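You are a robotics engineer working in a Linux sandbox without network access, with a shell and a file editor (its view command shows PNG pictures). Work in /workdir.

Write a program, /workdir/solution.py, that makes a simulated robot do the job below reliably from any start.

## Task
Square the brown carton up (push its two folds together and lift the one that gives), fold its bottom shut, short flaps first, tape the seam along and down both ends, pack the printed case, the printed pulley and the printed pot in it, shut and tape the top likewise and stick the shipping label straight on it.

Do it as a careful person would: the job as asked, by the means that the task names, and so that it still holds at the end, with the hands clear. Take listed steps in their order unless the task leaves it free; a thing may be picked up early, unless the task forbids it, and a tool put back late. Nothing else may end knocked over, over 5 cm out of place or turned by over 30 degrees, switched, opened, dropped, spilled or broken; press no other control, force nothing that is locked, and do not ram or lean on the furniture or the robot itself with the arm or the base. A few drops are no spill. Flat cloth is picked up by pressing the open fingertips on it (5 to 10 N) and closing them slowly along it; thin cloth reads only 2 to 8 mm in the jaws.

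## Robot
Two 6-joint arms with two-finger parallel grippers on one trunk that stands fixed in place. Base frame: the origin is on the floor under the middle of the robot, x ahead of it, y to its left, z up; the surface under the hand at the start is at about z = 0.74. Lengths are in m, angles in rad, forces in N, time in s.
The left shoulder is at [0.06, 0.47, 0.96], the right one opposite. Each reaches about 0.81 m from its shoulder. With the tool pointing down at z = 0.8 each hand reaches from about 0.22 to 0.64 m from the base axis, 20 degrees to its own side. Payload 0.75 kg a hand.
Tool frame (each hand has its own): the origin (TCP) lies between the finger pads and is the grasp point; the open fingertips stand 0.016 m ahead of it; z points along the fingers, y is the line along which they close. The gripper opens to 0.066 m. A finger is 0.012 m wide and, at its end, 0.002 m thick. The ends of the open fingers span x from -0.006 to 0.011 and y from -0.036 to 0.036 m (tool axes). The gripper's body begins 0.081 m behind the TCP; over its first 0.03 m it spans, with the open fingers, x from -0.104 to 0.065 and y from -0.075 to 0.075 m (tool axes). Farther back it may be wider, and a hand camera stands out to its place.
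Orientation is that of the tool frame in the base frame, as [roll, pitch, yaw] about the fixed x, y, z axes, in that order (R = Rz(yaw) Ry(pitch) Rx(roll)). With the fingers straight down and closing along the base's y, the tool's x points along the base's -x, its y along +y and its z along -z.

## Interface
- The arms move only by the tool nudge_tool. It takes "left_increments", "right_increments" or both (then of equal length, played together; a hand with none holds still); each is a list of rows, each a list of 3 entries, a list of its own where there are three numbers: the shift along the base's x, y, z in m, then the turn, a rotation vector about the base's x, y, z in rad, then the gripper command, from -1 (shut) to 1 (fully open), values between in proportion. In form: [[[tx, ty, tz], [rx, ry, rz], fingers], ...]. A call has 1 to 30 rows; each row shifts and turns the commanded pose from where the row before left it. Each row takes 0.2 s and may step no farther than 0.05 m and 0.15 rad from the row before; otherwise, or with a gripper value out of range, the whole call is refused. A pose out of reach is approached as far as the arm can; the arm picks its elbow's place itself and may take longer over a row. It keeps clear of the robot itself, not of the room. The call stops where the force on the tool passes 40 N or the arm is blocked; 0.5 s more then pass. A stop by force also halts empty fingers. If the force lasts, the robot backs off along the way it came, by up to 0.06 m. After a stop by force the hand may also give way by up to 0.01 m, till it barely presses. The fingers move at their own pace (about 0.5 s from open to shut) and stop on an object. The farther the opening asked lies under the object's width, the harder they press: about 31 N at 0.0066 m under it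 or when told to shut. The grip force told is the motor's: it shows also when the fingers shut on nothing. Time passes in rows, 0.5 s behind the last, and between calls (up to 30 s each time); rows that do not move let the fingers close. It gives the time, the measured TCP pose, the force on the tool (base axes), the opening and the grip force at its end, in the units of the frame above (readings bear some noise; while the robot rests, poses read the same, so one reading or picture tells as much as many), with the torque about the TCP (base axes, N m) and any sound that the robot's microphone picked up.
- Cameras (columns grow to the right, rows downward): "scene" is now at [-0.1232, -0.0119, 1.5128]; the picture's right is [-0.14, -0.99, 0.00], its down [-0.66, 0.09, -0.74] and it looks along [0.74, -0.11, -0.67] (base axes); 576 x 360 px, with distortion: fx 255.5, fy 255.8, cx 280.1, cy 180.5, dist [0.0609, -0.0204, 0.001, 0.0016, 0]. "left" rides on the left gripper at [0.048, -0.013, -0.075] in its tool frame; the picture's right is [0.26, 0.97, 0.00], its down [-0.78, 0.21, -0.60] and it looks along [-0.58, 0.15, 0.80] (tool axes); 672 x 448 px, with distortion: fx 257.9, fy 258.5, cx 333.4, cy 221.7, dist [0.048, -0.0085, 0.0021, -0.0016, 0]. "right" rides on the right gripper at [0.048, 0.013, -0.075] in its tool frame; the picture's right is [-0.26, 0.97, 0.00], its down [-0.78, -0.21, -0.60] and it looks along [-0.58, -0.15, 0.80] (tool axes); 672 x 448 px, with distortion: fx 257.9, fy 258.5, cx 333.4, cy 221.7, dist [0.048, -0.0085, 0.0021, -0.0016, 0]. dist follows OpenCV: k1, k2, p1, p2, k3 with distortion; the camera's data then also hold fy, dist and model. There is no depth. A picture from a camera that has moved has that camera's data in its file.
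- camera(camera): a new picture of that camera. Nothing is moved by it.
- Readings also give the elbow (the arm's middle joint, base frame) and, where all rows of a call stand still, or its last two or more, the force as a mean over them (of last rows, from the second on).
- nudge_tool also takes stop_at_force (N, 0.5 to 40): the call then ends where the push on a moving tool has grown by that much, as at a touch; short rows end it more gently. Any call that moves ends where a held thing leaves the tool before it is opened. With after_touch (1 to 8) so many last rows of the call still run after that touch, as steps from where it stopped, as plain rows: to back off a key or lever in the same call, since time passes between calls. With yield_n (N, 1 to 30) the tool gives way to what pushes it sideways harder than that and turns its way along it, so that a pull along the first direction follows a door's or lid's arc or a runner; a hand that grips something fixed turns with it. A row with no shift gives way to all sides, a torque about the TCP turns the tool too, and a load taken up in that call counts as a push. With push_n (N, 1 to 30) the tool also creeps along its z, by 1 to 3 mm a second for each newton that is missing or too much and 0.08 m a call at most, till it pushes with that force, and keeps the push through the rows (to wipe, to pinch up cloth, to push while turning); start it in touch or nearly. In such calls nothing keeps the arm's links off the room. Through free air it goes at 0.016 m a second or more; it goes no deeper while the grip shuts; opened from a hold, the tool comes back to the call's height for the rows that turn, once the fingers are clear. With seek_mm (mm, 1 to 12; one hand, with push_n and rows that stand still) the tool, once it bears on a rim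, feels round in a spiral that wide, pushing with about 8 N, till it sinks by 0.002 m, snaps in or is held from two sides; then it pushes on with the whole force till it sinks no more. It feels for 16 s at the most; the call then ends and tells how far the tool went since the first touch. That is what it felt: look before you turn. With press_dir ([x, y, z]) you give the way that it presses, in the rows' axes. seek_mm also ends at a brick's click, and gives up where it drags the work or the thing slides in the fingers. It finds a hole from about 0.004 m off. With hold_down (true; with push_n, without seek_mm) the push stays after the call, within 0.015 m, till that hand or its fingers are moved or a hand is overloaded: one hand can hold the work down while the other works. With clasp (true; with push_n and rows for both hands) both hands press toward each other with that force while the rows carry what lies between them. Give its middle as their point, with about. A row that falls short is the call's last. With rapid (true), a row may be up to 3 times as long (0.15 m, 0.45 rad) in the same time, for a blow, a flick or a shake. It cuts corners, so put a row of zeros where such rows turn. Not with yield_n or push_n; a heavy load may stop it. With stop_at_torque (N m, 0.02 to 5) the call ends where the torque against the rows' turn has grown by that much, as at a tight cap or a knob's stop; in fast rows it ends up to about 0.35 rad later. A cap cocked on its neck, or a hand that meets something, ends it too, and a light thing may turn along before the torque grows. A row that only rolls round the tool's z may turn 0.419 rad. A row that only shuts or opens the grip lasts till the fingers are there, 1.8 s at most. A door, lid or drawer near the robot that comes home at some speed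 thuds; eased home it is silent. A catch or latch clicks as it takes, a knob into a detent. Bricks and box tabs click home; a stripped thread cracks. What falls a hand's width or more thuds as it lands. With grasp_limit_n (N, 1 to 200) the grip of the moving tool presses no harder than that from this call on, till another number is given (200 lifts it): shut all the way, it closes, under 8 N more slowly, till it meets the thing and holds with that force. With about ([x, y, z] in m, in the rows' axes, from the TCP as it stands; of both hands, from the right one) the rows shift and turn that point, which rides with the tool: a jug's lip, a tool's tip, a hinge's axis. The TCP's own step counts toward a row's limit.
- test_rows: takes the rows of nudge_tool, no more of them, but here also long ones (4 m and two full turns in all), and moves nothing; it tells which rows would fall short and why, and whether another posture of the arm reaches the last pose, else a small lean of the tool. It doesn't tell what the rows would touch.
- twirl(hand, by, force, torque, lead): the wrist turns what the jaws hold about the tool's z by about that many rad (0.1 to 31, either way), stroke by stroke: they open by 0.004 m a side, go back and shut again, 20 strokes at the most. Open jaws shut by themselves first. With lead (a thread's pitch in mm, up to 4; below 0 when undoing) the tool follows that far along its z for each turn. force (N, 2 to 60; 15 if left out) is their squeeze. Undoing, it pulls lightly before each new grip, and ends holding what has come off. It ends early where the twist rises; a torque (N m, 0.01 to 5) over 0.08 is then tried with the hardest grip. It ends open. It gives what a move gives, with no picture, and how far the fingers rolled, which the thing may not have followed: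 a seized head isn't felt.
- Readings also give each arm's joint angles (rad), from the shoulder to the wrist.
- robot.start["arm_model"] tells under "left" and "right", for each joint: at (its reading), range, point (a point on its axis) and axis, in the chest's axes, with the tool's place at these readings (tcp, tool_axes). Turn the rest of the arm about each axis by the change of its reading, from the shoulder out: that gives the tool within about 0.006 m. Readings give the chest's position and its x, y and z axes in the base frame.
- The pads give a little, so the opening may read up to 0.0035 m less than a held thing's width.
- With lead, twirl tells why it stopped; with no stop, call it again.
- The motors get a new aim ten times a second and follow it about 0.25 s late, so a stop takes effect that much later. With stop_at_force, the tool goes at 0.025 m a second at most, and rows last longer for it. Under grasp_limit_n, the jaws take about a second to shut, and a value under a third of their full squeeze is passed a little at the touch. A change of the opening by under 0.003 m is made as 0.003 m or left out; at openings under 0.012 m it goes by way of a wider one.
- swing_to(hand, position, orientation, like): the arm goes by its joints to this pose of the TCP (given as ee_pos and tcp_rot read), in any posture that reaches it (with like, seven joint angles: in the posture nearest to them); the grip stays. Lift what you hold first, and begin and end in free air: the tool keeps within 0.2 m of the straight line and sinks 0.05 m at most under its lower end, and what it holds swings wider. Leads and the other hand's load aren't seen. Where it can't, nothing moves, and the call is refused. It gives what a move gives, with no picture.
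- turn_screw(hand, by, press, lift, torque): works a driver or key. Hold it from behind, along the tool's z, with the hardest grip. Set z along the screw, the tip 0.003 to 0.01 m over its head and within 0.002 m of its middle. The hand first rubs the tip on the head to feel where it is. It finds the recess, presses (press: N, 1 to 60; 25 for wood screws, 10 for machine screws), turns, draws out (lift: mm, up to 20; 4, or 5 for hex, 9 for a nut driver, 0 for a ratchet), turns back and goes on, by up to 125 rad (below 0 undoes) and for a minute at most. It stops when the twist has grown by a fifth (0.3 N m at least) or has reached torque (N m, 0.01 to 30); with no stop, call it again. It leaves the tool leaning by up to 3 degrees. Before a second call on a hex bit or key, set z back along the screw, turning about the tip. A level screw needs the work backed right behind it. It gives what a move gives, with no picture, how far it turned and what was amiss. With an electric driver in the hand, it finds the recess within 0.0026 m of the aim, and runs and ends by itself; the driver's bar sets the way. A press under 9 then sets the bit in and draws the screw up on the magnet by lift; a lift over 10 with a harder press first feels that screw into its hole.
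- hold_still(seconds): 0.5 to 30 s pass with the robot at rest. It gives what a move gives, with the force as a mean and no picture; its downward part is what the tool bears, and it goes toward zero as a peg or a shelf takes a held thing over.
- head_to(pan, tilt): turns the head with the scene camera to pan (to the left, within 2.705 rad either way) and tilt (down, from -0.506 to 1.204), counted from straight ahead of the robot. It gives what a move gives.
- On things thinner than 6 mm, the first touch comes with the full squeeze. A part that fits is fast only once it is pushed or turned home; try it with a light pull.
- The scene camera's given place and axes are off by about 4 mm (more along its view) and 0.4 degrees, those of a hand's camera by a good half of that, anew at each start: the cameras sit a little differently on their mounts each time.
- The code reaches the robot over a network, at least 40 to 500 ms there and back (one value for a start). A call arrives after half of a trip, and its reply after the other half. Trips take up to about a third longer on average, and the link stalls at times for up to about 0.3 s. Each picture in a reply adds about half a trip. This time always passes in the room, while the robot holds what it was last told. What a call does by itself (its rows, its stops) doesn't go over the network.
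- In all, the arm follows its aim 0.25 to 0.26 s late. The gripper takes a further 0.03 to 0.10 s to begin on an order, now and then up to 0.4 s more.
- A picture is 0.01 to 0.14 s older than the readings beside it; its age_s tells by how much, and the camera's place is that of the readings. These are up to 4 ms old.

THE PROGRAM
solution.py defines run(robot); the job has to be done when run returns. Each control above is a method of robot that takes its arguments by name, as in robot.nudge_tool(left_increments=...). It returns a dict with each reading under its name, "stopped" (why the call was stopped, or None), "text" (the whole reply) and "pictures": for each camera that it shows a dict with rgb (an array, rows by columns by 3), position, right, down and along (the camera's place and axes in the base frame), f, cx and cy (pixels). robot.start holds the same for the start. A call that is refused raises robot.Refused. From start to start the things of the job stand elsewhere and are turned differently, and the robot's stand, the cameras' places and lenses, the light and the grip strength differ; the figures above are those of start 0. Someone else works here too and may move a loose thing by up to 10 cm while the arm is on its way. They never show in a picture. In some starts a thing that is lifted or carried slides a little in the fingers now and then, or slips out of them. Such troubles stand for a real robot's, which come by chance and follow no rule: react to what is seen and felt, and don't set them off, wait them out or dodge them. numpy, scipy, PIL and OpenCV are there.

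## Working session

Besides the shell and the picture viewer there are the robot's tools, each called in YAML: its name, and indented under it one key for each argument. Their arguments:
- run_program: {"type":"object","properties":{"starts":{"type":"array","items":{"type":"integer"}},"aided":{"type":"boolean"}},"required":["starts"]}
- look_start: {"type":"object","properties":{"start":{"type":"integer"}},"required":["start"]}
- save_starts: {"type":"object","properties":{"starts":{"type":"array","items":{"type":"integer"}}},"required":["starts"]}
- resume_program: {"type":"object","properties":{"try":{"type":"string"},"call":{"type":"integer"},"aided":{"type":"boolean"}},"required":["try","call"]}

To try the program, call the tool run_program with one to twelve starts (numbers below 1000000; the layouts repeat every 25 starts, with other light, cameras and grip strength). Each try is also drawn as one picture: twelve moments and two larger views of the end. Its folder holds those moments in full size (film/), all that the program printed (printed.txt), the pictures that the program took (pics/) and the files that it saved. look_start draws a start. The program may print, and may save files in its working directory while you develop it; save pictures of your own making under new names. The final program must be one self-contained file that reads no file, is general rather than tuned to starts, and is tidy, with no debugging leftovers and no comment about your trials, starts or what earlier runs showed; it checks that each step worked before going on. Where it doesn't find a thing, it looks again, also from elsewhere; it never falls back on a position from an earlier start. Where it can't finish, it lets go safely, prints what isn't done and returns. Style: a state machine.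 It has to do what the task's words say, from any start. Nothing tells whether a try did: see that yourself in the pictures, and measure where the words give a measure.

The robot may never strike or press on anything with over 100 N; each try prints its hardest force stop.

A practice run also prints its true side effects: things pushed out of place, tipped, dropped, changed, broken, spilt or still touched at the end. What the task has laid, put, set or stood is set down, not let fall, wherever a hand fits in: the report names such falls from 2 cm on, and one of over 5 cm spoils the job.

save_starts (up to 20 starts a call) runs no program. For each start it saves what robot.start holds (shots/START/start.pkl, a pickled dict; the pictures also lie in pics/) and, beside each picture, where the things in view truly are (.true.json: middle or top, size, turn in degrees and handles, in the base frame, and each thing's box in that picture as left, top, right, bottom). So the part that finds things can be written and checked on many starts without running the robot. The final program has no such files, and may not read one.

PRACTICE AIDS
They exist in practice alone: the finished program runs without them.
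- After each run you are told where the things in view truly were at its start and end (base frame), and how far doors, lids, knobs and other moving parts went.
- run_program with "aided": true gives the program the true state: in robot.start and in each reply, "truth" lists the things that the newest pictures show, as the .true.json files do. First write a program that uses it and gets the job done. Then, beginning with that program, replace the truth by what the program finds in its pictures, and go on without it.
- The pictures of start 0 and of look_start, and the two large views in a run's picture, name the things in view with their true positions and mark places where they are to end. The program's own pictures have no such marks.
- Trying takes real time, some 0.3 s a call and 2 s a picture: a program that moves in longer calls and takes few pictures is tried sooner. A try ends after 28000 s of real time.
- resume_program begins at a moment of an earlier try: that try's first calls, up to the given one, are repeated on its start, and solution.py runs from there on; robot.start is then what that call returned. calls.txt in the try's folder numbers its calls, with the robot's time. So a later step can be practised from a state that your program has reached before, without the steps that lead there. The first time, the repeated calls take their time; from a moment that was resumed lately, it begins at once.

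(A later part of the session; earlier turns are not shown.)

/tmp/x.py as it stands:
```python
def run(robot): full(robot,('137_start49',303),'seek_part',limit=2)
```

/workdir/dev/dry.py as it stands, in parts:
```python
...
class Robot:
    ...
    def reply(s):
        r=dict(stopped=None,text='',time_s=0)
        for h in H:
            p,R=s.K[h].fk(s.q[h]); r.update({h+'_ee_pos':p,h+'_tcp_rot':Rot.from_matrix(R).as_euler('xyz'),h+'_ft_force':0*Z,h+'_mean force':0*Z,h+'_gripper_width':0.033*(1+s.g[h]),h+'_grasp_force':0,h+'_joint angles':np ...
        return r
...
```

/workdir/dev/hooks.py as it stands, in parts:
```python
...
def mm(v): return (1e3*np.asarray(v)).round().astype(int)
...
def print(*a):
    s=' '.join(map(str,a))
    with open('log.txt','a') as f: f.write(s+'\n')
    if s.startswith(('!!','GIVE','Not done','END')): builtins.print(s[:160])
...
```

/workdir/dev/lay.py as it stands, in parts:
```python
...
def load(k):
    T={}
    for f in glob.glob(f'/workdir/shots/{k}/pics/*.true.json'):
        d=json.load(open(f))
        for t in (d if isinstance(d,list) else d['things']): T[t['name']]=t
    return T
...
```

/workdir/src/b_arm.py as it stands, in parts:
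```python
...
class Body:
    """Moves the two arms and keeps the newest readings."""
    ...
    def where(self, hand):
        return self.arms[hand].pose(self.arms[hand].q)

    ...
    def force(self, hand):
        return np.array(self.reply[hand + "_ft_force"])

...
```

```bash
cd /workdir; cat src/b_arm.py; sed -n '480,505p' runs/147_start200/calls.txt | cut -c1-200; cat runs/146_start214/printed.txt; grep -n stop runs/146_start214/calls.txt runs/147_start2{00,09,16}/calls.txt runs/146_start2{05,24}/calls.txt| cut -c1-150
```

```text
# ---------------------------------------------------------------- arms

class Arm:
    """Kinematics of one arm, and the allowance that its soft, sticky joints need.

    Joint angles are counted about +z, +y, +y, +z, +y, +z of the upright arm.
    """
    JOINTS = [0, 1, 3, 4, 5, 6]
    FRICTION = vec(0.0033, 0.017, 0.008, 0.0038, 0.0055, 0.004)     # rad that a joint trails
    SAG = vec(0, 0.045, 0.015, 0.05, 0.02, 0)                       # rad for each metre of lever
    GIVE = vec(0.008, 0.004, 0.0045, 0.024, 0.014, 0.06)            # rad for each N m

    def __init__(self, name, model, chest):
        self.name = name
        mirror = np.sign(model["axis"][0][2])
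        self.signs = vec(mirror, 1, 1, mirror, 1, mirror)
        self.limits = np.sort(np.array(model["range"])[self.JOINTS] * self.signs[:, None])
        points = np.array(model["point"])[self.JOINTS] + chest
        self.shoulder = points[1]
        upper = points[2] - points[1]
        self.upper = norm(upper)
        self.crook = np.arctan2(norm(upper[:2]), upper[2]) - model["at"][1]
        self.fore = norm(points[4] - points[2])
        self.hand = norm(np.array(model["tcp"]) + chest - points[4])
        self.goal = self.q = self.sent = None       # wanted joints, reached joints, commanded pose
        self.way = np.zeros(6)                      # last direction of each joint
        self.trim = np.zeros(6)
        self.offset = np.zeros(6)                   # true joints less read joints
        self.mount = np.zeros(6)                    # shift and turn of the hand's camera
        self.load = 0.0, TIP                        # weight carried, and its place in the tool's axes
        self.push, self.point = np.zeros(3), TIP    # force to bring to bear, and where
        self.grip = 1.0
        self.astray = False                         # whether a stop has left the commanded pose in doubt

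    def chain(self, q):
        """Tool pose, and the 6 x 6 Jacobian about the TCP."""
        base = about_z(q[0])
        elbow = self.shoulder + base @ about_y(q[1] + self.crook)[:, 2] * self.upper
        fore = base @ about_y(q[1] + q[2])
        wrist = elbow + fore[:, 2] * self.fore
        rolled = fore @ about_z(q[3])
        R = rolled @ about_y(q[4]) @ about_z(q[5])
        p = wrist + R[:, 2] * self.hand
        lines = np.array([Z, base[:, 1], base[:, 1], fore[:, 2], rolled[:, 1], R[:, 2]])
        points = np.array([self.shoulder, self.shoulder, elbow, wrist, wrist, wrist])
        return (p, R), np.vstack([np.cross(lines, p - points).T, lines.T])

    def pose(self, q=None):
        return self.chain(self.goal if q is None else q)[0]

    def solve(self, pose, bend):
        """Joints for a pose, or an array of them, with the wrist bent to this side; or as near as they get."""
        p, R = pose
        x, y, z = np.moveaxis(p - R[..., 2] * self.hand - self.shoulder, -1, 0)
        cos = (x * x + y * y + z * z - self.upper ** 2 - self.fore ** 2) / (2 * self.upper * self.fore)
        cos = np.clip(cos, -1, 0.96)
        elbow, pan = np.arccos(cos), np.arctan2(y, x)
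        lift = np.arctan2(np.hypot(x, y), z) - np.arctan2(self.fore * np.sin(elbow), self.upper + self.fore * cos)
        c0, s0, c, s = (f(a)[..., None] for a in (pan, lift + elbow) for f in (np.cos, np.sin))
        ahead, aside = c0 * R[..., 0, :] + s0 * R[..., 1, :], c0 * R[..., 1, :] - s0 * R[..., 0, :]
        under, along = c * ahead - s * R[..., 2, :], s * ahead + c * R[..., 2, :]
        return np.stack([pan, lift - self.crook, elbow + self.crook,
                         np.arctan2(bend * aside[..., 2], bend * under[..., 2]),
                         bend * np.arccos(np.clip(along[..., 2], -1, 1)),
                         np.arctan2(bend * along[..., 1], -bend * along[..., 0])], -1)

    def resting(self, bend=1):
        """Joints that hold the hand high up and out of the head's view."""
        q = self.solve((vec(0.33, 0.45 * np.sign(self.shoulder[1]), 1.16), tilted(X, 25)), 1)
        return q if bend > 0 else q + (0, 0.3, 0.6, 0, -1.85, 0)

    def follow(self, poses):
        """Joints along a dense path that begins where the arm is, and their margin."""
        poses = tuple(map(np.array, zip(*poses)))
        path = np.unwrap(np.vstack([self.goal, self.solve(poses, np.sign(self.goal[4]))]), axis=0)[1:]
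        return path, self.margin(path, poses)

    def margin(self, path, poses):
        """Least distance of joints from their limits and from a straight wrist (rad), and from full stretch (dm)."""
        p, R = poses
        spare = self.upper + self.fore - 0.007 - norm(p - R[..., 2] * self.hand - self.shoulder, axis=-1)
        return np.minimum(np.minimum(path - self.limits[:, 0], self.limits[:, 1] - path).min(-1),
                          np.minimum(10 * spare, np.abs(path[..., 4]) - 0.1)).min(0)

    def margins(self, poses, shifts=np.zeros((1, 3))):
        """The margins along a path for the two bends of the wrist, for each shift of the path."""
        p, R = map(np.array, zip(*densify(poses, 0.05, 0.2)))
        poses = p[:, None] + shifts, R[:, None]
        return np.array([self.margin(np.unwrap(self.solve(poses, bend), axis=0), poses) for bend in (1, -1)])

    def lose_track(self):
        """The robot has put the commanded pose about where the arm is."""
        self.sent, self.way, self.astray = self.pose(self.q - self.offset), np.zeros(6), True

    def camera(self, view, offset, mount):
        """Where the hand's camera was for a picture, given the errors of the joints and its mount."""
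        (p0, R0), (p, R) = self.pose(view.joints), self.pose(view.joints + offset)
        return (p + R @ (R0.T @ (view.given[0] - p0) + mount[:3]),
                R @ spin(mount[3:]) @ R0.T @ view.given[1])

    def command(self, q, last):
        """The pose to command so that the arm, coming from `last`, gets to q."""
        self.way = np.clip(self.way + (q - last) / 0.003, -1, 1)
        (_, R), J = self.chain(q)
        torque = sum(np.r_[force, np.cross(R @ point, force)] @ J
                     for force, point in ((self.load[0] * Z, self.load[1]), (self.push, self.point)))
        q = q + self.FRICTION * self.way + self.SAG * J[2] + self.GIVE * torque + self.trim
        return self.pose(np.clip(q - self.offset, self.limits[:, 0] + 0.005, self.limits[:, 1] - 0.005))


def densify(poses, step=0.03, angle=0.12):
    dense = [poses[0]]
    for a, b in zip(poses, poses[1:]):
        n = int(max(norm(b[0] - a[0]) / step, norm(rotvec(b[1] @ a[1].T)) / angle)) + 1
        dense += [between(a, b, (i + 1) / n) for i in range(n)]
    return dense


class Body:
    """Moves the two arms and keeps the newest readings."""

    def __init__(self, robot):
        self.robot = robot
        chest = np.array(robot.start["chest position"], float)
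        self.arms = {h: Arm(h, robot.start["arm_model"][h], chest) for h in HANDS}
        self.heard = []
        self.gains = {}                             # colour balance of each camera
        self.head = None                            # corrected pose of the head's camera
        self.take(robot.start)
        for arm in self.arms.values():
            arm.goal, arm.sent = arm.q, arm.pose(arm.q)

    def take(self, reply):
        self.reply = {k: v for k, v in reply.items() if k != "pictures"}
        for h, arm in self.arms.items():
            arm.q = np.array(reply[h + "_joint angles"])[Arm.JOINTS] * arm.signs + arm.offset
        for line in reply["text"].splitlines():
            if line.startswith("heard:"):
                self.heard += [word.strip() for word in line[6:].split(",")]

    def where(self, hand):
        return self.arms[hand].pose(self.arms[hand].q)

    def goal(self, hand):
        return self.arms[hand].pose()

    def lag(self, hand):
        """How far the fingertips stand off the place they were sent to."""
        (p, R), (p0, R0) = self.where(hand), self.goal(hand)
        return p + R @ TIP - p0 - R0 @ TIP

    def width(self, hand):
        return self.reply[hand + "_gripper_width"]

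    def force(self, hand):
        return np.array(self.reply[hand + "_ft_force"])

    def play(self, paths, grip=None, push=None, again=2, **options):
        """Runs joint paths, one row each 0.2 s. A shorter path waits at its end.

        Meanwhile the hands' pushes change evenly to those given.
        """
        for h, value in (grip or {}).items():
            self.arms[h].grip = value
            paths.setdefault(h, [self.arms[h].goal])
        for h in push or {}:
            paths.setdefault(h, [self.arms[h].goal] * 4)
        count = max(len(path) for path in paths.values())
        paths = {h: np.array(path)[np.minimum(np.arange(count), len(path) - 1)] for h, path in paths.items()}
        rows = {h: [] for h in paths}
        for i in range(count):
            steps = {}
            for h, path in paths.items():
                arm = self.arms[h]
                arm.push = arm.push + ((push or {}).get(h, arm.push) - arm.push) / (count - i)
                aim = arm.command(path[i], arm.goal)
                steps[h] = aim[0] - arm.sent[0], rotvec(aim[1] @ arm.sent[1].T)
                arm.goal, arm.sent = path[i], aim
            n = int(max(max(norm(d) / 0.049, norm(a) / 0.148) for d, a in steps.values())) + 1
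            for h, (d, a) in steps.items():
                rows[h] += [[(d / n).tolist(), (a / n).tolist(), float(self.arms[h].grip)]] * n
        short = set()
        for i in range(0, len(rows[h]), 30):
            self.take(self.robot.nudge_tool(**{h + "_increments": r[i:i + 30] for h, r in rows.items()}, **options))
            if self.reply["stopped"]:
                return self.resume(paths, again)
            short |= {h for h in paths if h + " hand out of reach" in self.reply["text"]}
        for h in short:
            self.arms[h].lose_track()
            if norm(self.lag(h)) > 0.04:
                raise Failed("the %s arm falls short of its path" % h)

    def resume(self, paths, again):
        """After a stop. In a stretched or loaded arm mere friction can read as a large force; it goes on slowly."""
        arms, why = self.arms, self.reply["stopped"]
        done = sum(norm(path - arms[h].q, axis=1) for h, path in paths.items()).argmin()
        rest = {h: [arm.q, *(paths[h][done:] if h in paths else [arm.goal])] for h, arm in arms.items()}
        push = {h: arm.push for h, arm in arms.items()}
        doubtful = any(h + " hand" in why and (arm.q[2] < 1.25 or arm.push.any() or arm.load[0])
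                       for h, arm in arms.items())
        for arm in arms.values():
            arm.lose_track()
            arm.goal, arm.push = arm.q, np.zeros(3)
        if not (again and doubtful and "force" in why and "other arm" not in why):
            raise Failed("an arm was stopped: " + why)
        self.play({h: np.vstack([np.linspace(a, b, 4)[1:] for a, b in zip(path, path[1:])])
                   for h, path in rest.items()}, push=push, again=again - 1)

    def move(self, left=None, right=None, step=0.03, angle=0.11, grip=None, push=None):
        """Straight lines through poses; the hands reach their nth poses together."""
        ways = {h: [w] if isinstance(w, tuple) else list(w)
                for h, w in zip(HANDS, (left, right)) if w is not None}
        last = {h: self.goal(h) for h in ways}
        dense = {h: [] for h in ways}
        for k in range(max(map(len, ways.values()), default=0)):
            aim = {h: w[min(k, len(w) - 1)] for h, w in ways.items()}
            n = int(max(max(norm(aim[h][0] - last[h][0]) / step,
                            norm(rotvec(aim[h][1] @ last[h][1].T)) / angle) for h in ways)) + 1
            for h in ways:
                dense[h] += [between(last[h], aim[h], (i + 1) / n) for i in range(n)]
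            last = aim
        paths = {}
        for h in ways:
            paths[h], margin = self.arms[h].follow(dense[h])
            if margin < -0.2:
                raise Failed("the %s arm cannot follow its path" % h)
        self.play(paths, grip, push)

    def shift(self, hand, by, **options):
        self.move(**{hand: shifted(self.goal(hand), by)}, **options)

    def grip(self, squeeze=200, **values):
        self.play({}, values, grasp_limit_n=squeeze)

    def press(self, **forces):
        self.play({}, push=forces)

    def settle(self, *hands, tolerance=0.002):
        """In free air: learns what the arms still lack, and makes it up."""
        for attempt in range(3):
            off = [h for h in hands if norm(self.lag(h)) > tolerance]
            if not off:
                return
            for h in off:
                arm = self.arms[h]
                error = arm.goal - arm.q
                wrong = np.abs(error) > 0.002
                # a joint that merely ran on at the end of a quick move tells nothing
                arm.trim = np.clip(arm.trim + 0.8 * error * wrong * ((error * arm.way > 0) | (attempt > 0)),
                                   -0.08, 0.08)
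                arm.way = np.where(wrong, np.sign(error), arm.way)
            self.play({h: [self.arms[h].goal] for h in off})

    def touch(self, *hands, way=-Z, step=0.0025, most=0.025):
        """Steps on until the hands bear on something."""
        free = {h: self.lag(h) @ way for h in hands}
        for _ in range(int(most / step)):
            before = {h: self.lag(h) @ way for h in free}
            self.move(**{h: shifted(self.goal(h), step * way) for h in free})
            now = {h: self.lag(h) @ way for h in free}
            free = {h: max(free[h], now[h]) for h in free
                    if (before[h] - now[h] < 0.6 * step or min(free[h], 0) - now[h] < 0.003)
                    and -self.force(h) @ way < 17}
            if not free:
                return
        raise Failed("nothing was felt where something should be")

    def swing(self, hand, q):
        """By the robot's own planner: the only way to bend the wrist to its other side, or to set the command."""
        arm = self.arms[hand]
        p, R = arm.pose(q - arm.offset)
        way = np.sign(q - arm.q)
        self.take(self.robot.swing_to(
            hand=hand, position=p.tolist(), orientation=Rotation.from_matrix(R).as_euler("xyz").tolist(),
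            like=np.insert(q * arm.signs, 2, 0).tolist()))
        arm.goal, arm.sent, arm.way, arm.astray = q, (p, R), way, False
        if np.abs(arm.q - q).max() > 0.3:
            raise Failed("the %s arm did not reach its posture" % hand)

    def posture(self, hand, poses):
        """The joints at the first pose from which the whole path can be followed best."""
        arm = self.arms[hand]
        margin, bend = max(zip(arm.margins(poses)[:, 0], (1, -1)),
                           key=lambda m: min(m[0], 0.2) + 0.1 * (m[1] * arm.goal[4] > 0 and m[0] > 0))
        if margin < -0.15:
            raise Failed("the %s arm cannot reach there" % hand)
        return arm.solve(poses[0], bend)

    def route(self, hand, q):
        """Joint path to q: the fingertips go straight while the wrist joints turn evenly."""
        arm = self.arms[hand]
        q0, p0, p1 = arm.goal, arm.pose()[0], arm.pose(q)[0]
        n = int(max(np.abs(q - q0)[3:].sum() / 0.2, np.abs(q - q0).max() / 0.11, norm(p1 - p0) / 0.04)) + 2
        path = []
        for f in np.arange(1, n + 1) / n:
            now = q0 + (q - q0) * f
            for _ in range(4):
                (p, _), J = arm.chain(now)
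                J = J[:3, :3]
                now[:3] += J.T @ np.linalg.solve(J @ J.T + 1e-3 * np.eye(3), p0 + (p1 - p0) * f - p)
                now[2] = max(now[2], min(q0[2], q[2], 0.7))
            path.append(now)
        return path

    def go(self, grip=None, **targets):
        """Through free air to joint postures, or to the beginning of paths."""
        paths = {}
        for h, target in targets.items():
            q = target if isinstance(target, np.ndarray) else self.posture(
                h, [target] if isinstance(target, tuple) else target)
            arm = self.arms[h]
            if q[4] * arm.goal[4] < 0:
                self.play({h: self.route(h, arm.resting(arm.goal[4]))})
                self.swing(h, arm.resting(q[4]))
            paths[h] = self.route(h, q)
        self.play(paths, grip)
        for h in targets:
            self.regain(h)

    def regain(self, hand):
        """In free air: sets the commanded pose anew, if a stop has left it in doubt."""
        astray = self.arms[hand].astray
        if astray:
            self.swing(hand, self.arms[hand].goal)
        return astray

    def rest(self, *hands):
        for h in hands or HANDS:
            self.arms[h].trim = np.zeros(6)
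        self.go(**{h: self.arms[h].resting() for h in hands or HANDS})

    def picture(self, camera):
        view = View(self.robot.camera(camera=camera)["pictures"][camera], self.gains.get(camera, 1.0))
        if camera in HANDS:
            arm = self.arms[camera]
            view.joints = arm.q - arm.offset
            view.p, view.R = arm.camera(view, arm.offset, arm.mount)
        elif self.head is not None:
            view.p, view.R = self.head
        return view
480 754.9 s nudge_tool
481 757.8 s swing_to
482 761.2 s nudge_tool
483 762.9 s nudge_tool
484 763.7 s nudge_tool
485 763.8 s camera
486 765.5 s nudge_tool
487 766.6 s nudge_tool
488 769.2 s nudge_tool
489 770.5 s nudge_tool
490 771.8 s nudge_tool
491 772.8 s nudge_tool
492 774.3 s nudge_tool
493 775.1 s swing_to
494 776.4 s nudge_tool
495 777.4 s nudge_tool
496 780.9 s nudge_tool
497 783.7 s swing_to
498 784.7 s nudge_tool
499 784.9 s camera
500 785.8 s camera
501 787.9 s camera
502 790.8 s nudge_tool
503 791.0 s camera
504 792.1 s nudge_tool
505 793.3 s nudge_tool
take_label: an arm was stopped: stopped in row 9 (right hand): the force on the tool passed its limit at 40 N (the readings are from after the stop); the commanded pose is now the measured one
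```

```bash
cd /workdir; python3 dev/verify.py /tmp/v1.png runs/147_start{201,202,204,206,207,208}; python3 dev/verify.py /tmp/v2.png runs/147_start{209,211,212,213,216}; cat dev/build.sh; cat dev/dbg.py 2>/dev/null | head -150; ls dev
```

```text
runs/147_start201 checks [276, 536] parts [327, 350, 375]
runs/147_start202 checks [261, 525] parts [322, 343, 368]
runs/147_start204 checks [267, 555] parts [339, 364, 392]
runs/147_start206 checks [276, 524, 658, 786, 916, 1049] parts [322, 343, 368]
runs/147_start207 checks [260, 399, 647, 782] parts [447, 468, 491]
runs/147_start208 checks [253, 528] parts [318, 339, 366]
runs/147_start209 checks [257, 540] parts [335, 358, 383]
runs/147_start211 checks [256, 512] parts [303, 324, 351]
runs/147_start212 checks [275, 537] parts [328, 348, 373]
runs/147_start213 checks [259, 522] parts [316, 338, 361]
runs/147_start216 checks [340, 604] parts [398, 425, 448]
#!/bin/bash
cd /workdir; cat src/*.py dev/hooks.py "$@" > solution.py; python3 -m py_compile solution.py
L.pkl
an1.py
an2.py
an3.py
an4.py
an5.py
an6.py
an7.py
an8.py
build.sh
crop.py
dry.py
ed.py
final.py
final_v1.py
fs.py
geo.py
gunhold.py
hooks.py
kin.py
lay.py
lg.sh
lib0.py
lt.sh
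mont.py
off.py
plans.py
seq.sh
st.py
tail.sh
tapes.sh
tp.py
vcat.py
verify.py
vis0.py
wallpics.py
walls.py
wb.py
xlib.py
```

View /tmp/v1.png

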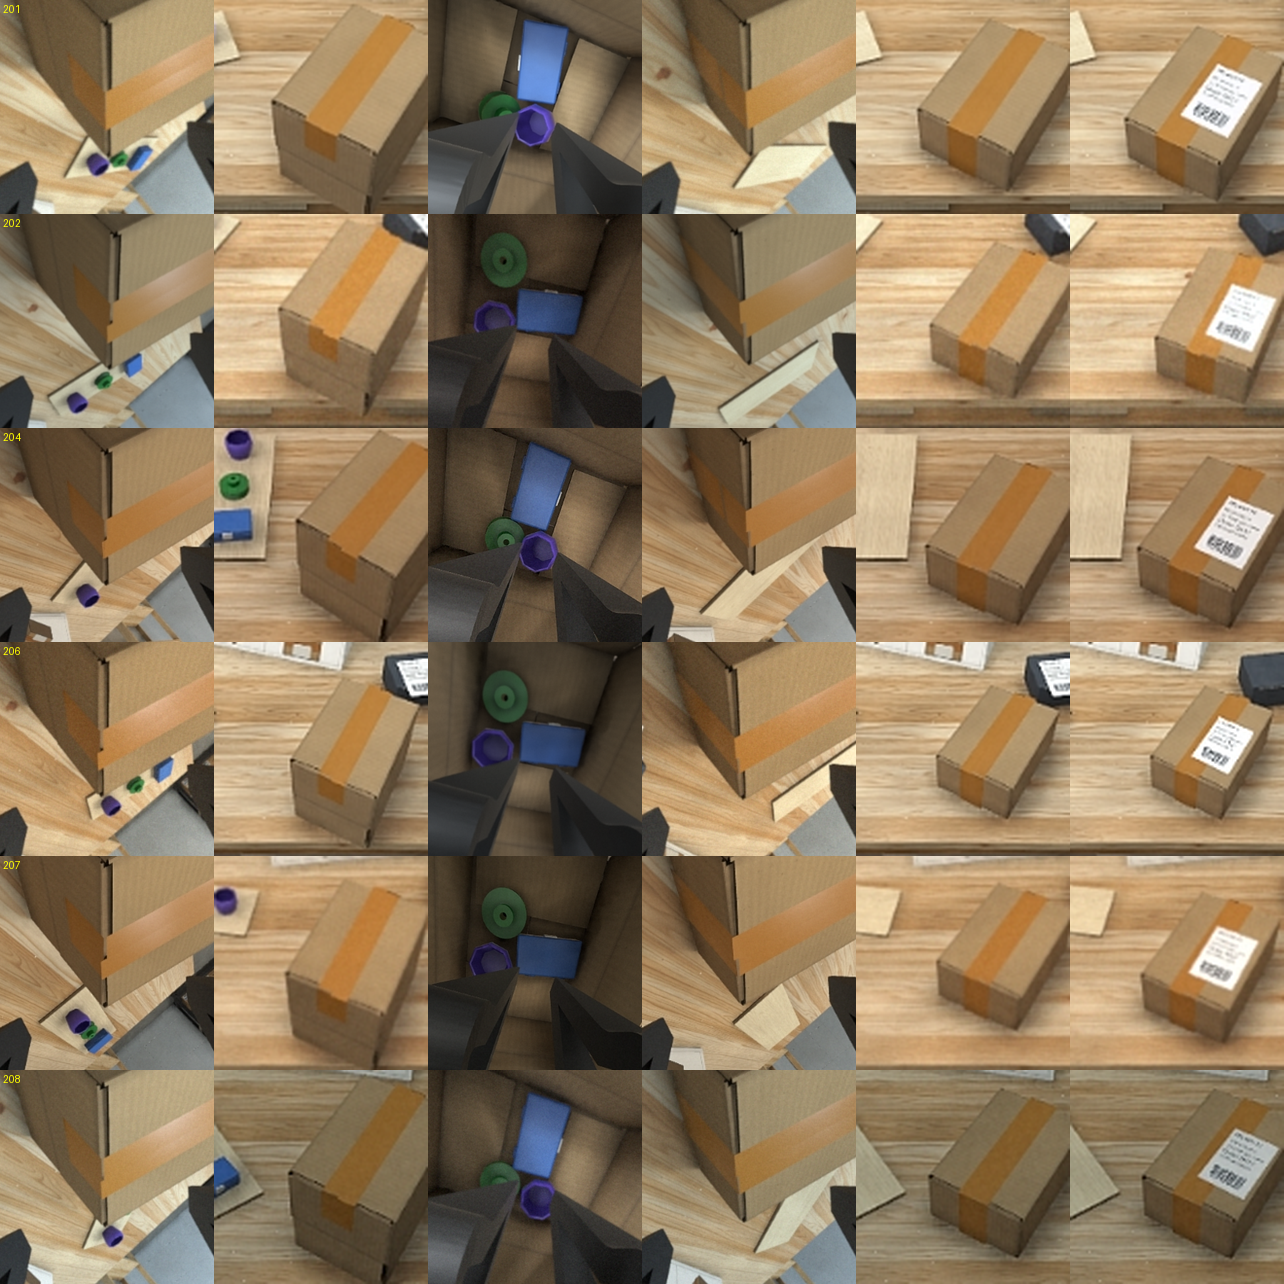

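View /tmp/v2.png

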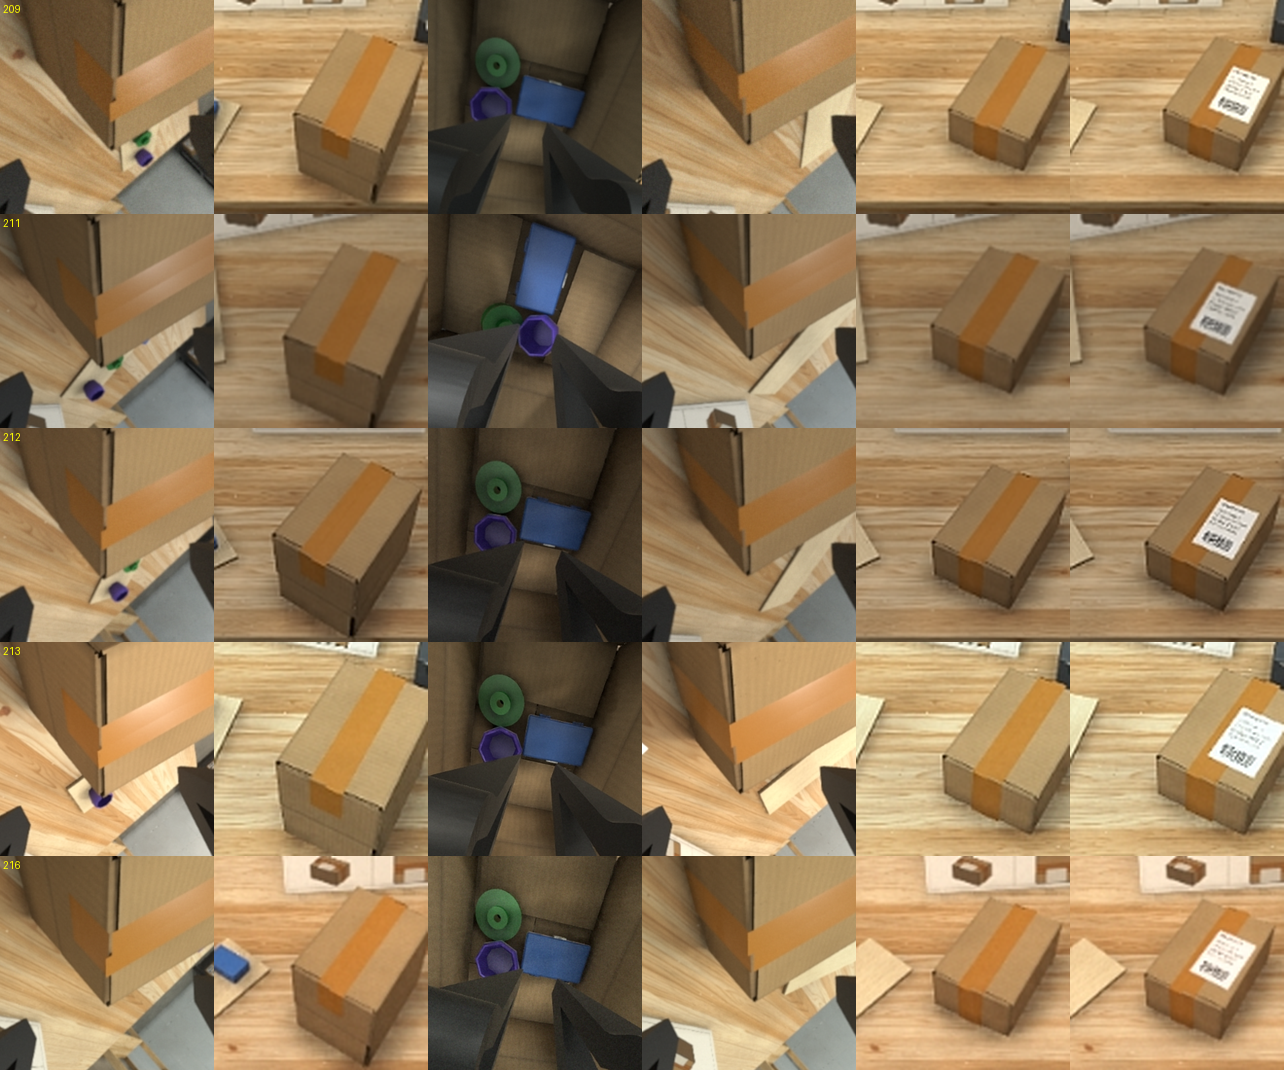

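```bash
cd /workdir; cat dev/hooks.py | head -170
```

```text
# ======== development hooks (not part of the final program)
import pickle, os, time
from PIL import Image
np.set_printoptions(precision=3, suppress=True, linewidth=200)
class Spy:
    def __init__(s, robot, n=0):
        s.r=robot; s.start=robot.start; s.n=n; s.Refused=robot.Refused; s.T={}; s.seen=set(); s.last=robot.start; s.note(robot.start)
    def note(s,r):
        for t in r.get('truth',[]) or []: s.T[t['name'].replace('brown carton ','')]=t
        if r.get('truth') is not None: s.seen={t['name'].replace('brown carton ','') for t in r['truth']}
        if 'left_ee_pos' in r: s.last=r
    def __getattr__(s,name):
        f=getattr(s.r,name)
        def call(**k):
            try: r=f(**k)
            except s.Refused as e: print('  REFUSED',name,e); raise
            s.n+=1; s.note(r)
            for l in r['text'].split('\n'):
                if name!='camera' and l and not l.startswith(('heard: rip','left_','right_','time_s','chest','head pan','left joints','right joints','stops so far')): print(f'  #{s.n}>>',l[:200])
            if name=='camera':
                c=k['camera']; p=r['pictures'][c]; f_=f'{s.n:03d}_{c[0]}'
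                Image.fromarray(p['rgb']).save(f_+'.png')
                pickle.dump(dict(pic=p,truth=r.get('truth'),T=s.T,r={k:v for k,v in s.last.items() if k not in('pictures','truth','text','arm_model')}),open(f_+'.pkl','wb'))
            return r
        return call
def true_carton(T,seen=None):
    """centre, R, shear"""
    S={k:v for k,v in T.items() if seen is None or k in seen}
    th=S['left wall']['now'] if 'left wall' in S else 180-S['back wall']['now'] if 'back wall' in S else S['right wall']['now'] if 'right wall' in S else 90
    e=vec(np.cos(rad(th)),0,np.sin(rad(th))); P=[];Q=[];D=[];E=[]; f=-0.075*e
    M={'front':(f,0.0505,-X),'back':(f+0.15*e,0.0505,X),'left':(f+0.075*e-0.11*X,0.0465,e),'right':(f+0.075*e+0.11*X,0.0465,-e)}
    for s_,(p,hv,ax) in M.items():
        for n,sg in (('bottom',-1),('top',1)):
            t=S.get(f'{s_} {n} flap')
            if t: P.append(p+sg*hv*Y); Q.append(t['pivot']); D.append(-sg*ax); E.append(t['axis'])
    if len(P)<2: return None
    for n in ('left wall','back wall'):
        if n in S: D.append(-Y); E.append(S[n]['axis'])
    P,Q,D,E=map(np.array,(P,Q,D,E))
    R=Rotation.align_vectors(np.vstack([Q-Q.mean(0),0.05*E]),np.vstack([P-P.mean(0),0.05*D]))[0].as_matrix()
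    return Q.mean(0)-R@P.mean(0),R,th
def mm(v): return (1e3*np.asarray(v)).round().astype(int)
START=int(os.getcwd().split('start')[-1].split('_')[0]) if 'start' in os.getcwd() else -1
def fmt(x):
    if isinstance(x,(float,np.floating)): return f'{x:.3g}'
    if isinstance(x,np.ndarray): return str(mm(x))
    if isinstance(x,dict) and 'centre' in x: return f"T{mm(x['centre'])}y{x['yaw']:.0f}t{x['tilt']}"
    if isinstance(x,Carton): return f'C{mm(x.centre)[:2]}y{deg(x.yaw):.0f}s{x.shear:.0f}'
    return str(x)
def truth_line(j):
    r=j.body.robot; t=true_carton(r.T,r.seen)
    if not t: return ''
    c,R,th=t; o=f' T:{mm(c)} y{deg(bearing(R[:,0])):.0f} s{th:.0f} u_z{R[2,0]:.2f} v_z{R[2,1]:.2f}'
    for n in ('bottom','top'):
        a=[r.T[k]['now'] if k in r.seen else None for k in [f'{s} {n} flap' for s in('left','right','front','back')]]
        if any(x and abs(x)>4 for x in a): o+=' '+n[0].upper()+'/'.join('?' if x is None else f'{x:.0f}' for x in a)
    return o
def note(j,*what):
    b=j.body; print(f'#{b.robot.n}',*map(fmt,what),truth_line(j) if what[-1] is not None else '')
Job.note=note
def feel(j,tag,hs=HANDS):
    b=j.body; j.note(tag,*[f'{h[0]}:lag{mm(b.lag(h))} F{b.force(h).round().astype(int)}' for h in hs])
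_picture=Body.picture
def picture(b,camera):
    v=_picture(b,camera); f=f'{b.robot.n:03d}_{camera[0]}.pkl'; d=pickle.load(open(f,'rb')); d['pose']=v.p,v.R; d['gains']=b.gains.get(camera,1.0); pickle.dump(d,open(f,'wb')); return v
Body.picture=picture
def checkpoint(j,state):
    r=j.body.robot; j.body.robot=None; pickle.dump((state,r.n,r.T,dump(j)),open(f'ck_{r.n}.pkl','wb')); j.body.robot=r; print(f'== #{r.n} t={r.last["time_s"]:.0f} {state}')
def dump(o):
    if type(o).__name__=='View': return ('obj','View',{k:v for k,v in o.__dict__.items() if k in('p','R','focal','centre','raw')})
    if type(o).__name__ in ('Job','Body','Arm','Room','Carton','View','Hold'): return ('obj',type(o).__name__,dump(o.__dict__))
    if isinstance(o,dict): return {k:dump(v) for k,v in o.items() if k not in('truth','arm_model')}
    if isinstance(o,(list,tuple)): return type(o)(dump(v) for v in o)
    return o
def undump(o):
    if isinstance(o,tuple) and len(o)==3 and isinstance(o[0],str) and o[0]=='obj':
        x=object.__new__(globals()[o[1]]); x.__dict__.update(undump(o[2])); return x
    if isinstance(o,dict): return {k:undump(v) for k,v in o.items()}
    if isinstance(o,(list,tuple)): return type(o)(undump(v) for v in o)
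    return o
def begin(robot,resume=None):
    spy=Spy(robot); j=Job(spy); state='survey'
    if resume:
        state,spy.n,T,d=pickle.load(open(f'/workdir/runs/{resume[0]}/ck_{resume[1]}.pkl','rb')); spy.T={**T,**spy.T}
        old=undump(d)
        for h,a in old.body.arms.items():
            for k,v in j.body.arms[h].__dict__.items():
                if k not in a.__dict__ or (k=='load' and not isinstance(a.load,tuple)): setattr(a,k,v)
        if old.carton: old.carton=old.carton.but()
        old.body.robot=spy; j.body.__dict__.update(old.body.__dict__); old.body=j.body; j.__dict__.update(old.__dict__)
        if j.last_look is None:
            n=max(int(f[:-6]) for f in os.listdir(f'/workdir/runs/{resume[0]}') if f.endswith('_s.pkl') and int(f[:-6])<=resume[1])
            j.last_look=View(pickle.load(open(f'/workdir/runs/{resume[0]}/{n:03d}_s.pkl','rb'))['pic']); j.last_look.p,j.last_look.R=j.body.head
        j.last_look.develop(j.body.gains['scene'])
    return j,state
def steps(j,state,until=None,limit=3):
    count={}; fails=0
    while state and state!=until:
        count[state]=count.get(state,0)+1
        if count[state]>(3 if state=="take_gun" and j.taped==0 else 5 if state=="take_gun" else 9) or fails>limit: print('GIVE UP',state); return None
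        try: state=getattr(j,state)()
        except (Failed,j.body.robot.Refused) as e:
            print('!! FAILED',j.body.robot.n,state,e); fails+=1; state='recover'
        checkpoint(j,state)
    return state
_take=Body.take
def take(b,reply):
    _take(b,reply)
    with open('log.pkl','ab') as f:
        for h,a in b.arms.items():
            if a.sent is not None and not reply.get('stopped'): pickle.dump((h,a.sent,a.q-a.offset,reply[h+'_ft_force'],reply[h+'_moment'],a.way),f)
Body.take=take

def true_gun(j):
    G=j.body.robot.T['red tape gun']; c=vec(*G['centre']); d=vec(*G['handles'][0])-c
    gy=-j.body.where('right')[1][:,1]
    R1=Rotation.align_vectors([unit(d),0.01*gy],[unit([-0.094,-0.016,0]),0.01*Y])[0].as_matrix()
    C=[turn(d,a)@R1 for a in rad(np.arange(-20,20,0.5))]
    k=np.argmin([abs(deg(np.arccos(R[2,2]))-G['tilt'])+0.03*abs(i*0.5-20) for i,R in enumerate(C)])
    return c,C[k]
def gshow(j,tag,snap=True):
    b=j.body; r=b.robot
    if snap: b.picture('scene')
    o=f'#{r.n} {tag}'; tc=true_carton(r.T,r.seen); p,R=b.where('right'); K=j.carton
    m=p+R@j.hold.roller-K.lid; g0=b.goal('right'); g=g0[0]+g0[1]@j.hold.roller-K.lid; B=np.array([-K.u,K.n,Z])
    if snap: o+=f' goal{mm(B@g)} read{mm(B@m)}'
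    if tc and 'red tape gun' in r.seen:
        c,Rc,th=tc; u=unit(Rc[:,0]*LEVEL); u=u*np.sign(u@K.u); n=np.cross(Z,u); g,G=true_gun(j); x=g+G@ROLLER-c-0.054*Z; gi=G.T@R[:,2]
        o+=f" true{mm([-x@u,x@n,x[2]])} lean{deg(np.arctan2(G[:,0]@u,-G[2,0])):.0f} side{deg(np.arcsin(G[2,2])):.0f} yaw{deg(np.arcsin(G[:,2]@u)):.0f} piv{deg(np.arctan2(gi[0],-gi[2])):.0f}"+(f" C{mm(B@(c-K.centre))[:2]}y{deg(wrap(bearing(u)-K.yaw)):.0f}" if snap else '')
    print(o,*b.heard,'M%.2f'%(np.array(b.reply['right_moment'])@K.n),'w%.1f'%(1e3*b.width('right')))
def cshow(j,tag):
    b=j.body; r=b.robot; b.picture('scene'); t=true_carton(r.T,r.seen); o=f'#{r.n} {tag} span{j.span():.3f}'
    if t:
        c,R,th=t; o+=f' c{mm(c)} y{deg(bearing(R[:,0])):.0f} uz{R[2,0]:.2f} wz{R[2,2]:.2f} s{th:.0f}'
        for h in HANDS:
            p,S=b.where(h); o+=f' {h[0]}:'+''.join(str(mm(R.T@(p+S@vec(0.004,y,0.016)-c))) for y in (-0.034,0.034))+f'F{(R.T@b.force(h)).round().astype(int)}'
    print(o)
def resync(j,n):
    b=j.body; b.take(b.robot.start); b.robot.n=n
    for a in b.arms.values(): a.goal=a.q; a.push=np.zeros(3); a.way=np.zeros(6); a.sent=a.pose(a.q-a.offset)
def true_roller(j):
    r=j.body.robot; c,Rc,th=true_carton(r.T,r.seen); u=unit(Rc[:,0]*LEVEL); u=u*np.sign(u@j.carton.u); n=np.cross(Z,u); g,G=true_gun(j); x=g+G@ROLLER-c-0.054*Z
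    return vec(-x@u,x@n,x[2])
def centre_roller(j,gain=0.6):
    e=true_roller(j)[1]; j.hold.roller=j.hold.roller+gain*e*j.body.goal('right')[1].T@j.carton.n
import builtins, traceback
def print(*a):
    s=' '.join(map(str,a))
    with open('log.txt','a') as f: f.write(s+'\n')
    if s.startswith(('!!','GIVE','Not done','END')): builtins.print(s[:160])
def full(robot,resume=None,until=None,limit=4,prep=None):
    j,st=begin(robot,resume)
    if prep: st=prep(j) or st
    try: print('END',steps(j,st,until,limit))
    except Exception: print('!! CRASH',traceback.format_exc()[-150:]); print(' ',traceback.format_exc())
def wall_b(j):
    K=j.carton; v=j.body.picture('scene'); K2,s=locate([v],K,0.02,6)
    print('END wallB',(100*tape_on(v,K2.lid-END*K2.u-np.outer(np.arange(0.006,0.061,0.006),Z),K2.n)).round().astype(int))
def gshow2(j):
    b=j.body; b.picture('scene'); G=b.robot.T['red tape gun']; p,R=b.where('right'); d=vec(*G['centre'])-vec(*G['handles'][0]); 
    print(f'#{b.robot.n} tcp{mm(p)}',fmt(G),'dir',unit(d).round(2),'in tool',(unit(d)@R).round(2),'w%.1f'%(1e3*b.width('right')),b.force('right').round())
def feel2(j): j.body.picture('scene'); j.body.picture('left'); return ''
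```

```bash
cd /workdir; cat >> dev/hooks.py <<'E'
_resume=Body.resume
def resume(b,paths,again):
    for h,a in b.arms.items():
        if h+' hand' in b.reply['stopped']: print(f'  #{b.robot.n} STOP',h,'q',a.q.round(2),'tcp',mm(b.where(h)[0]),'F',b.force(h).round(),'push',a.push.round(),'load',a.load[0],'again',again)
    return _resume(b,paths,again)
Body.resume=resume
E
echo 'def run(robot): full(robot,limit=6)' > /tmp/x.py; dev/build.sh /tmp/x.py
```

```text
(no output)
```

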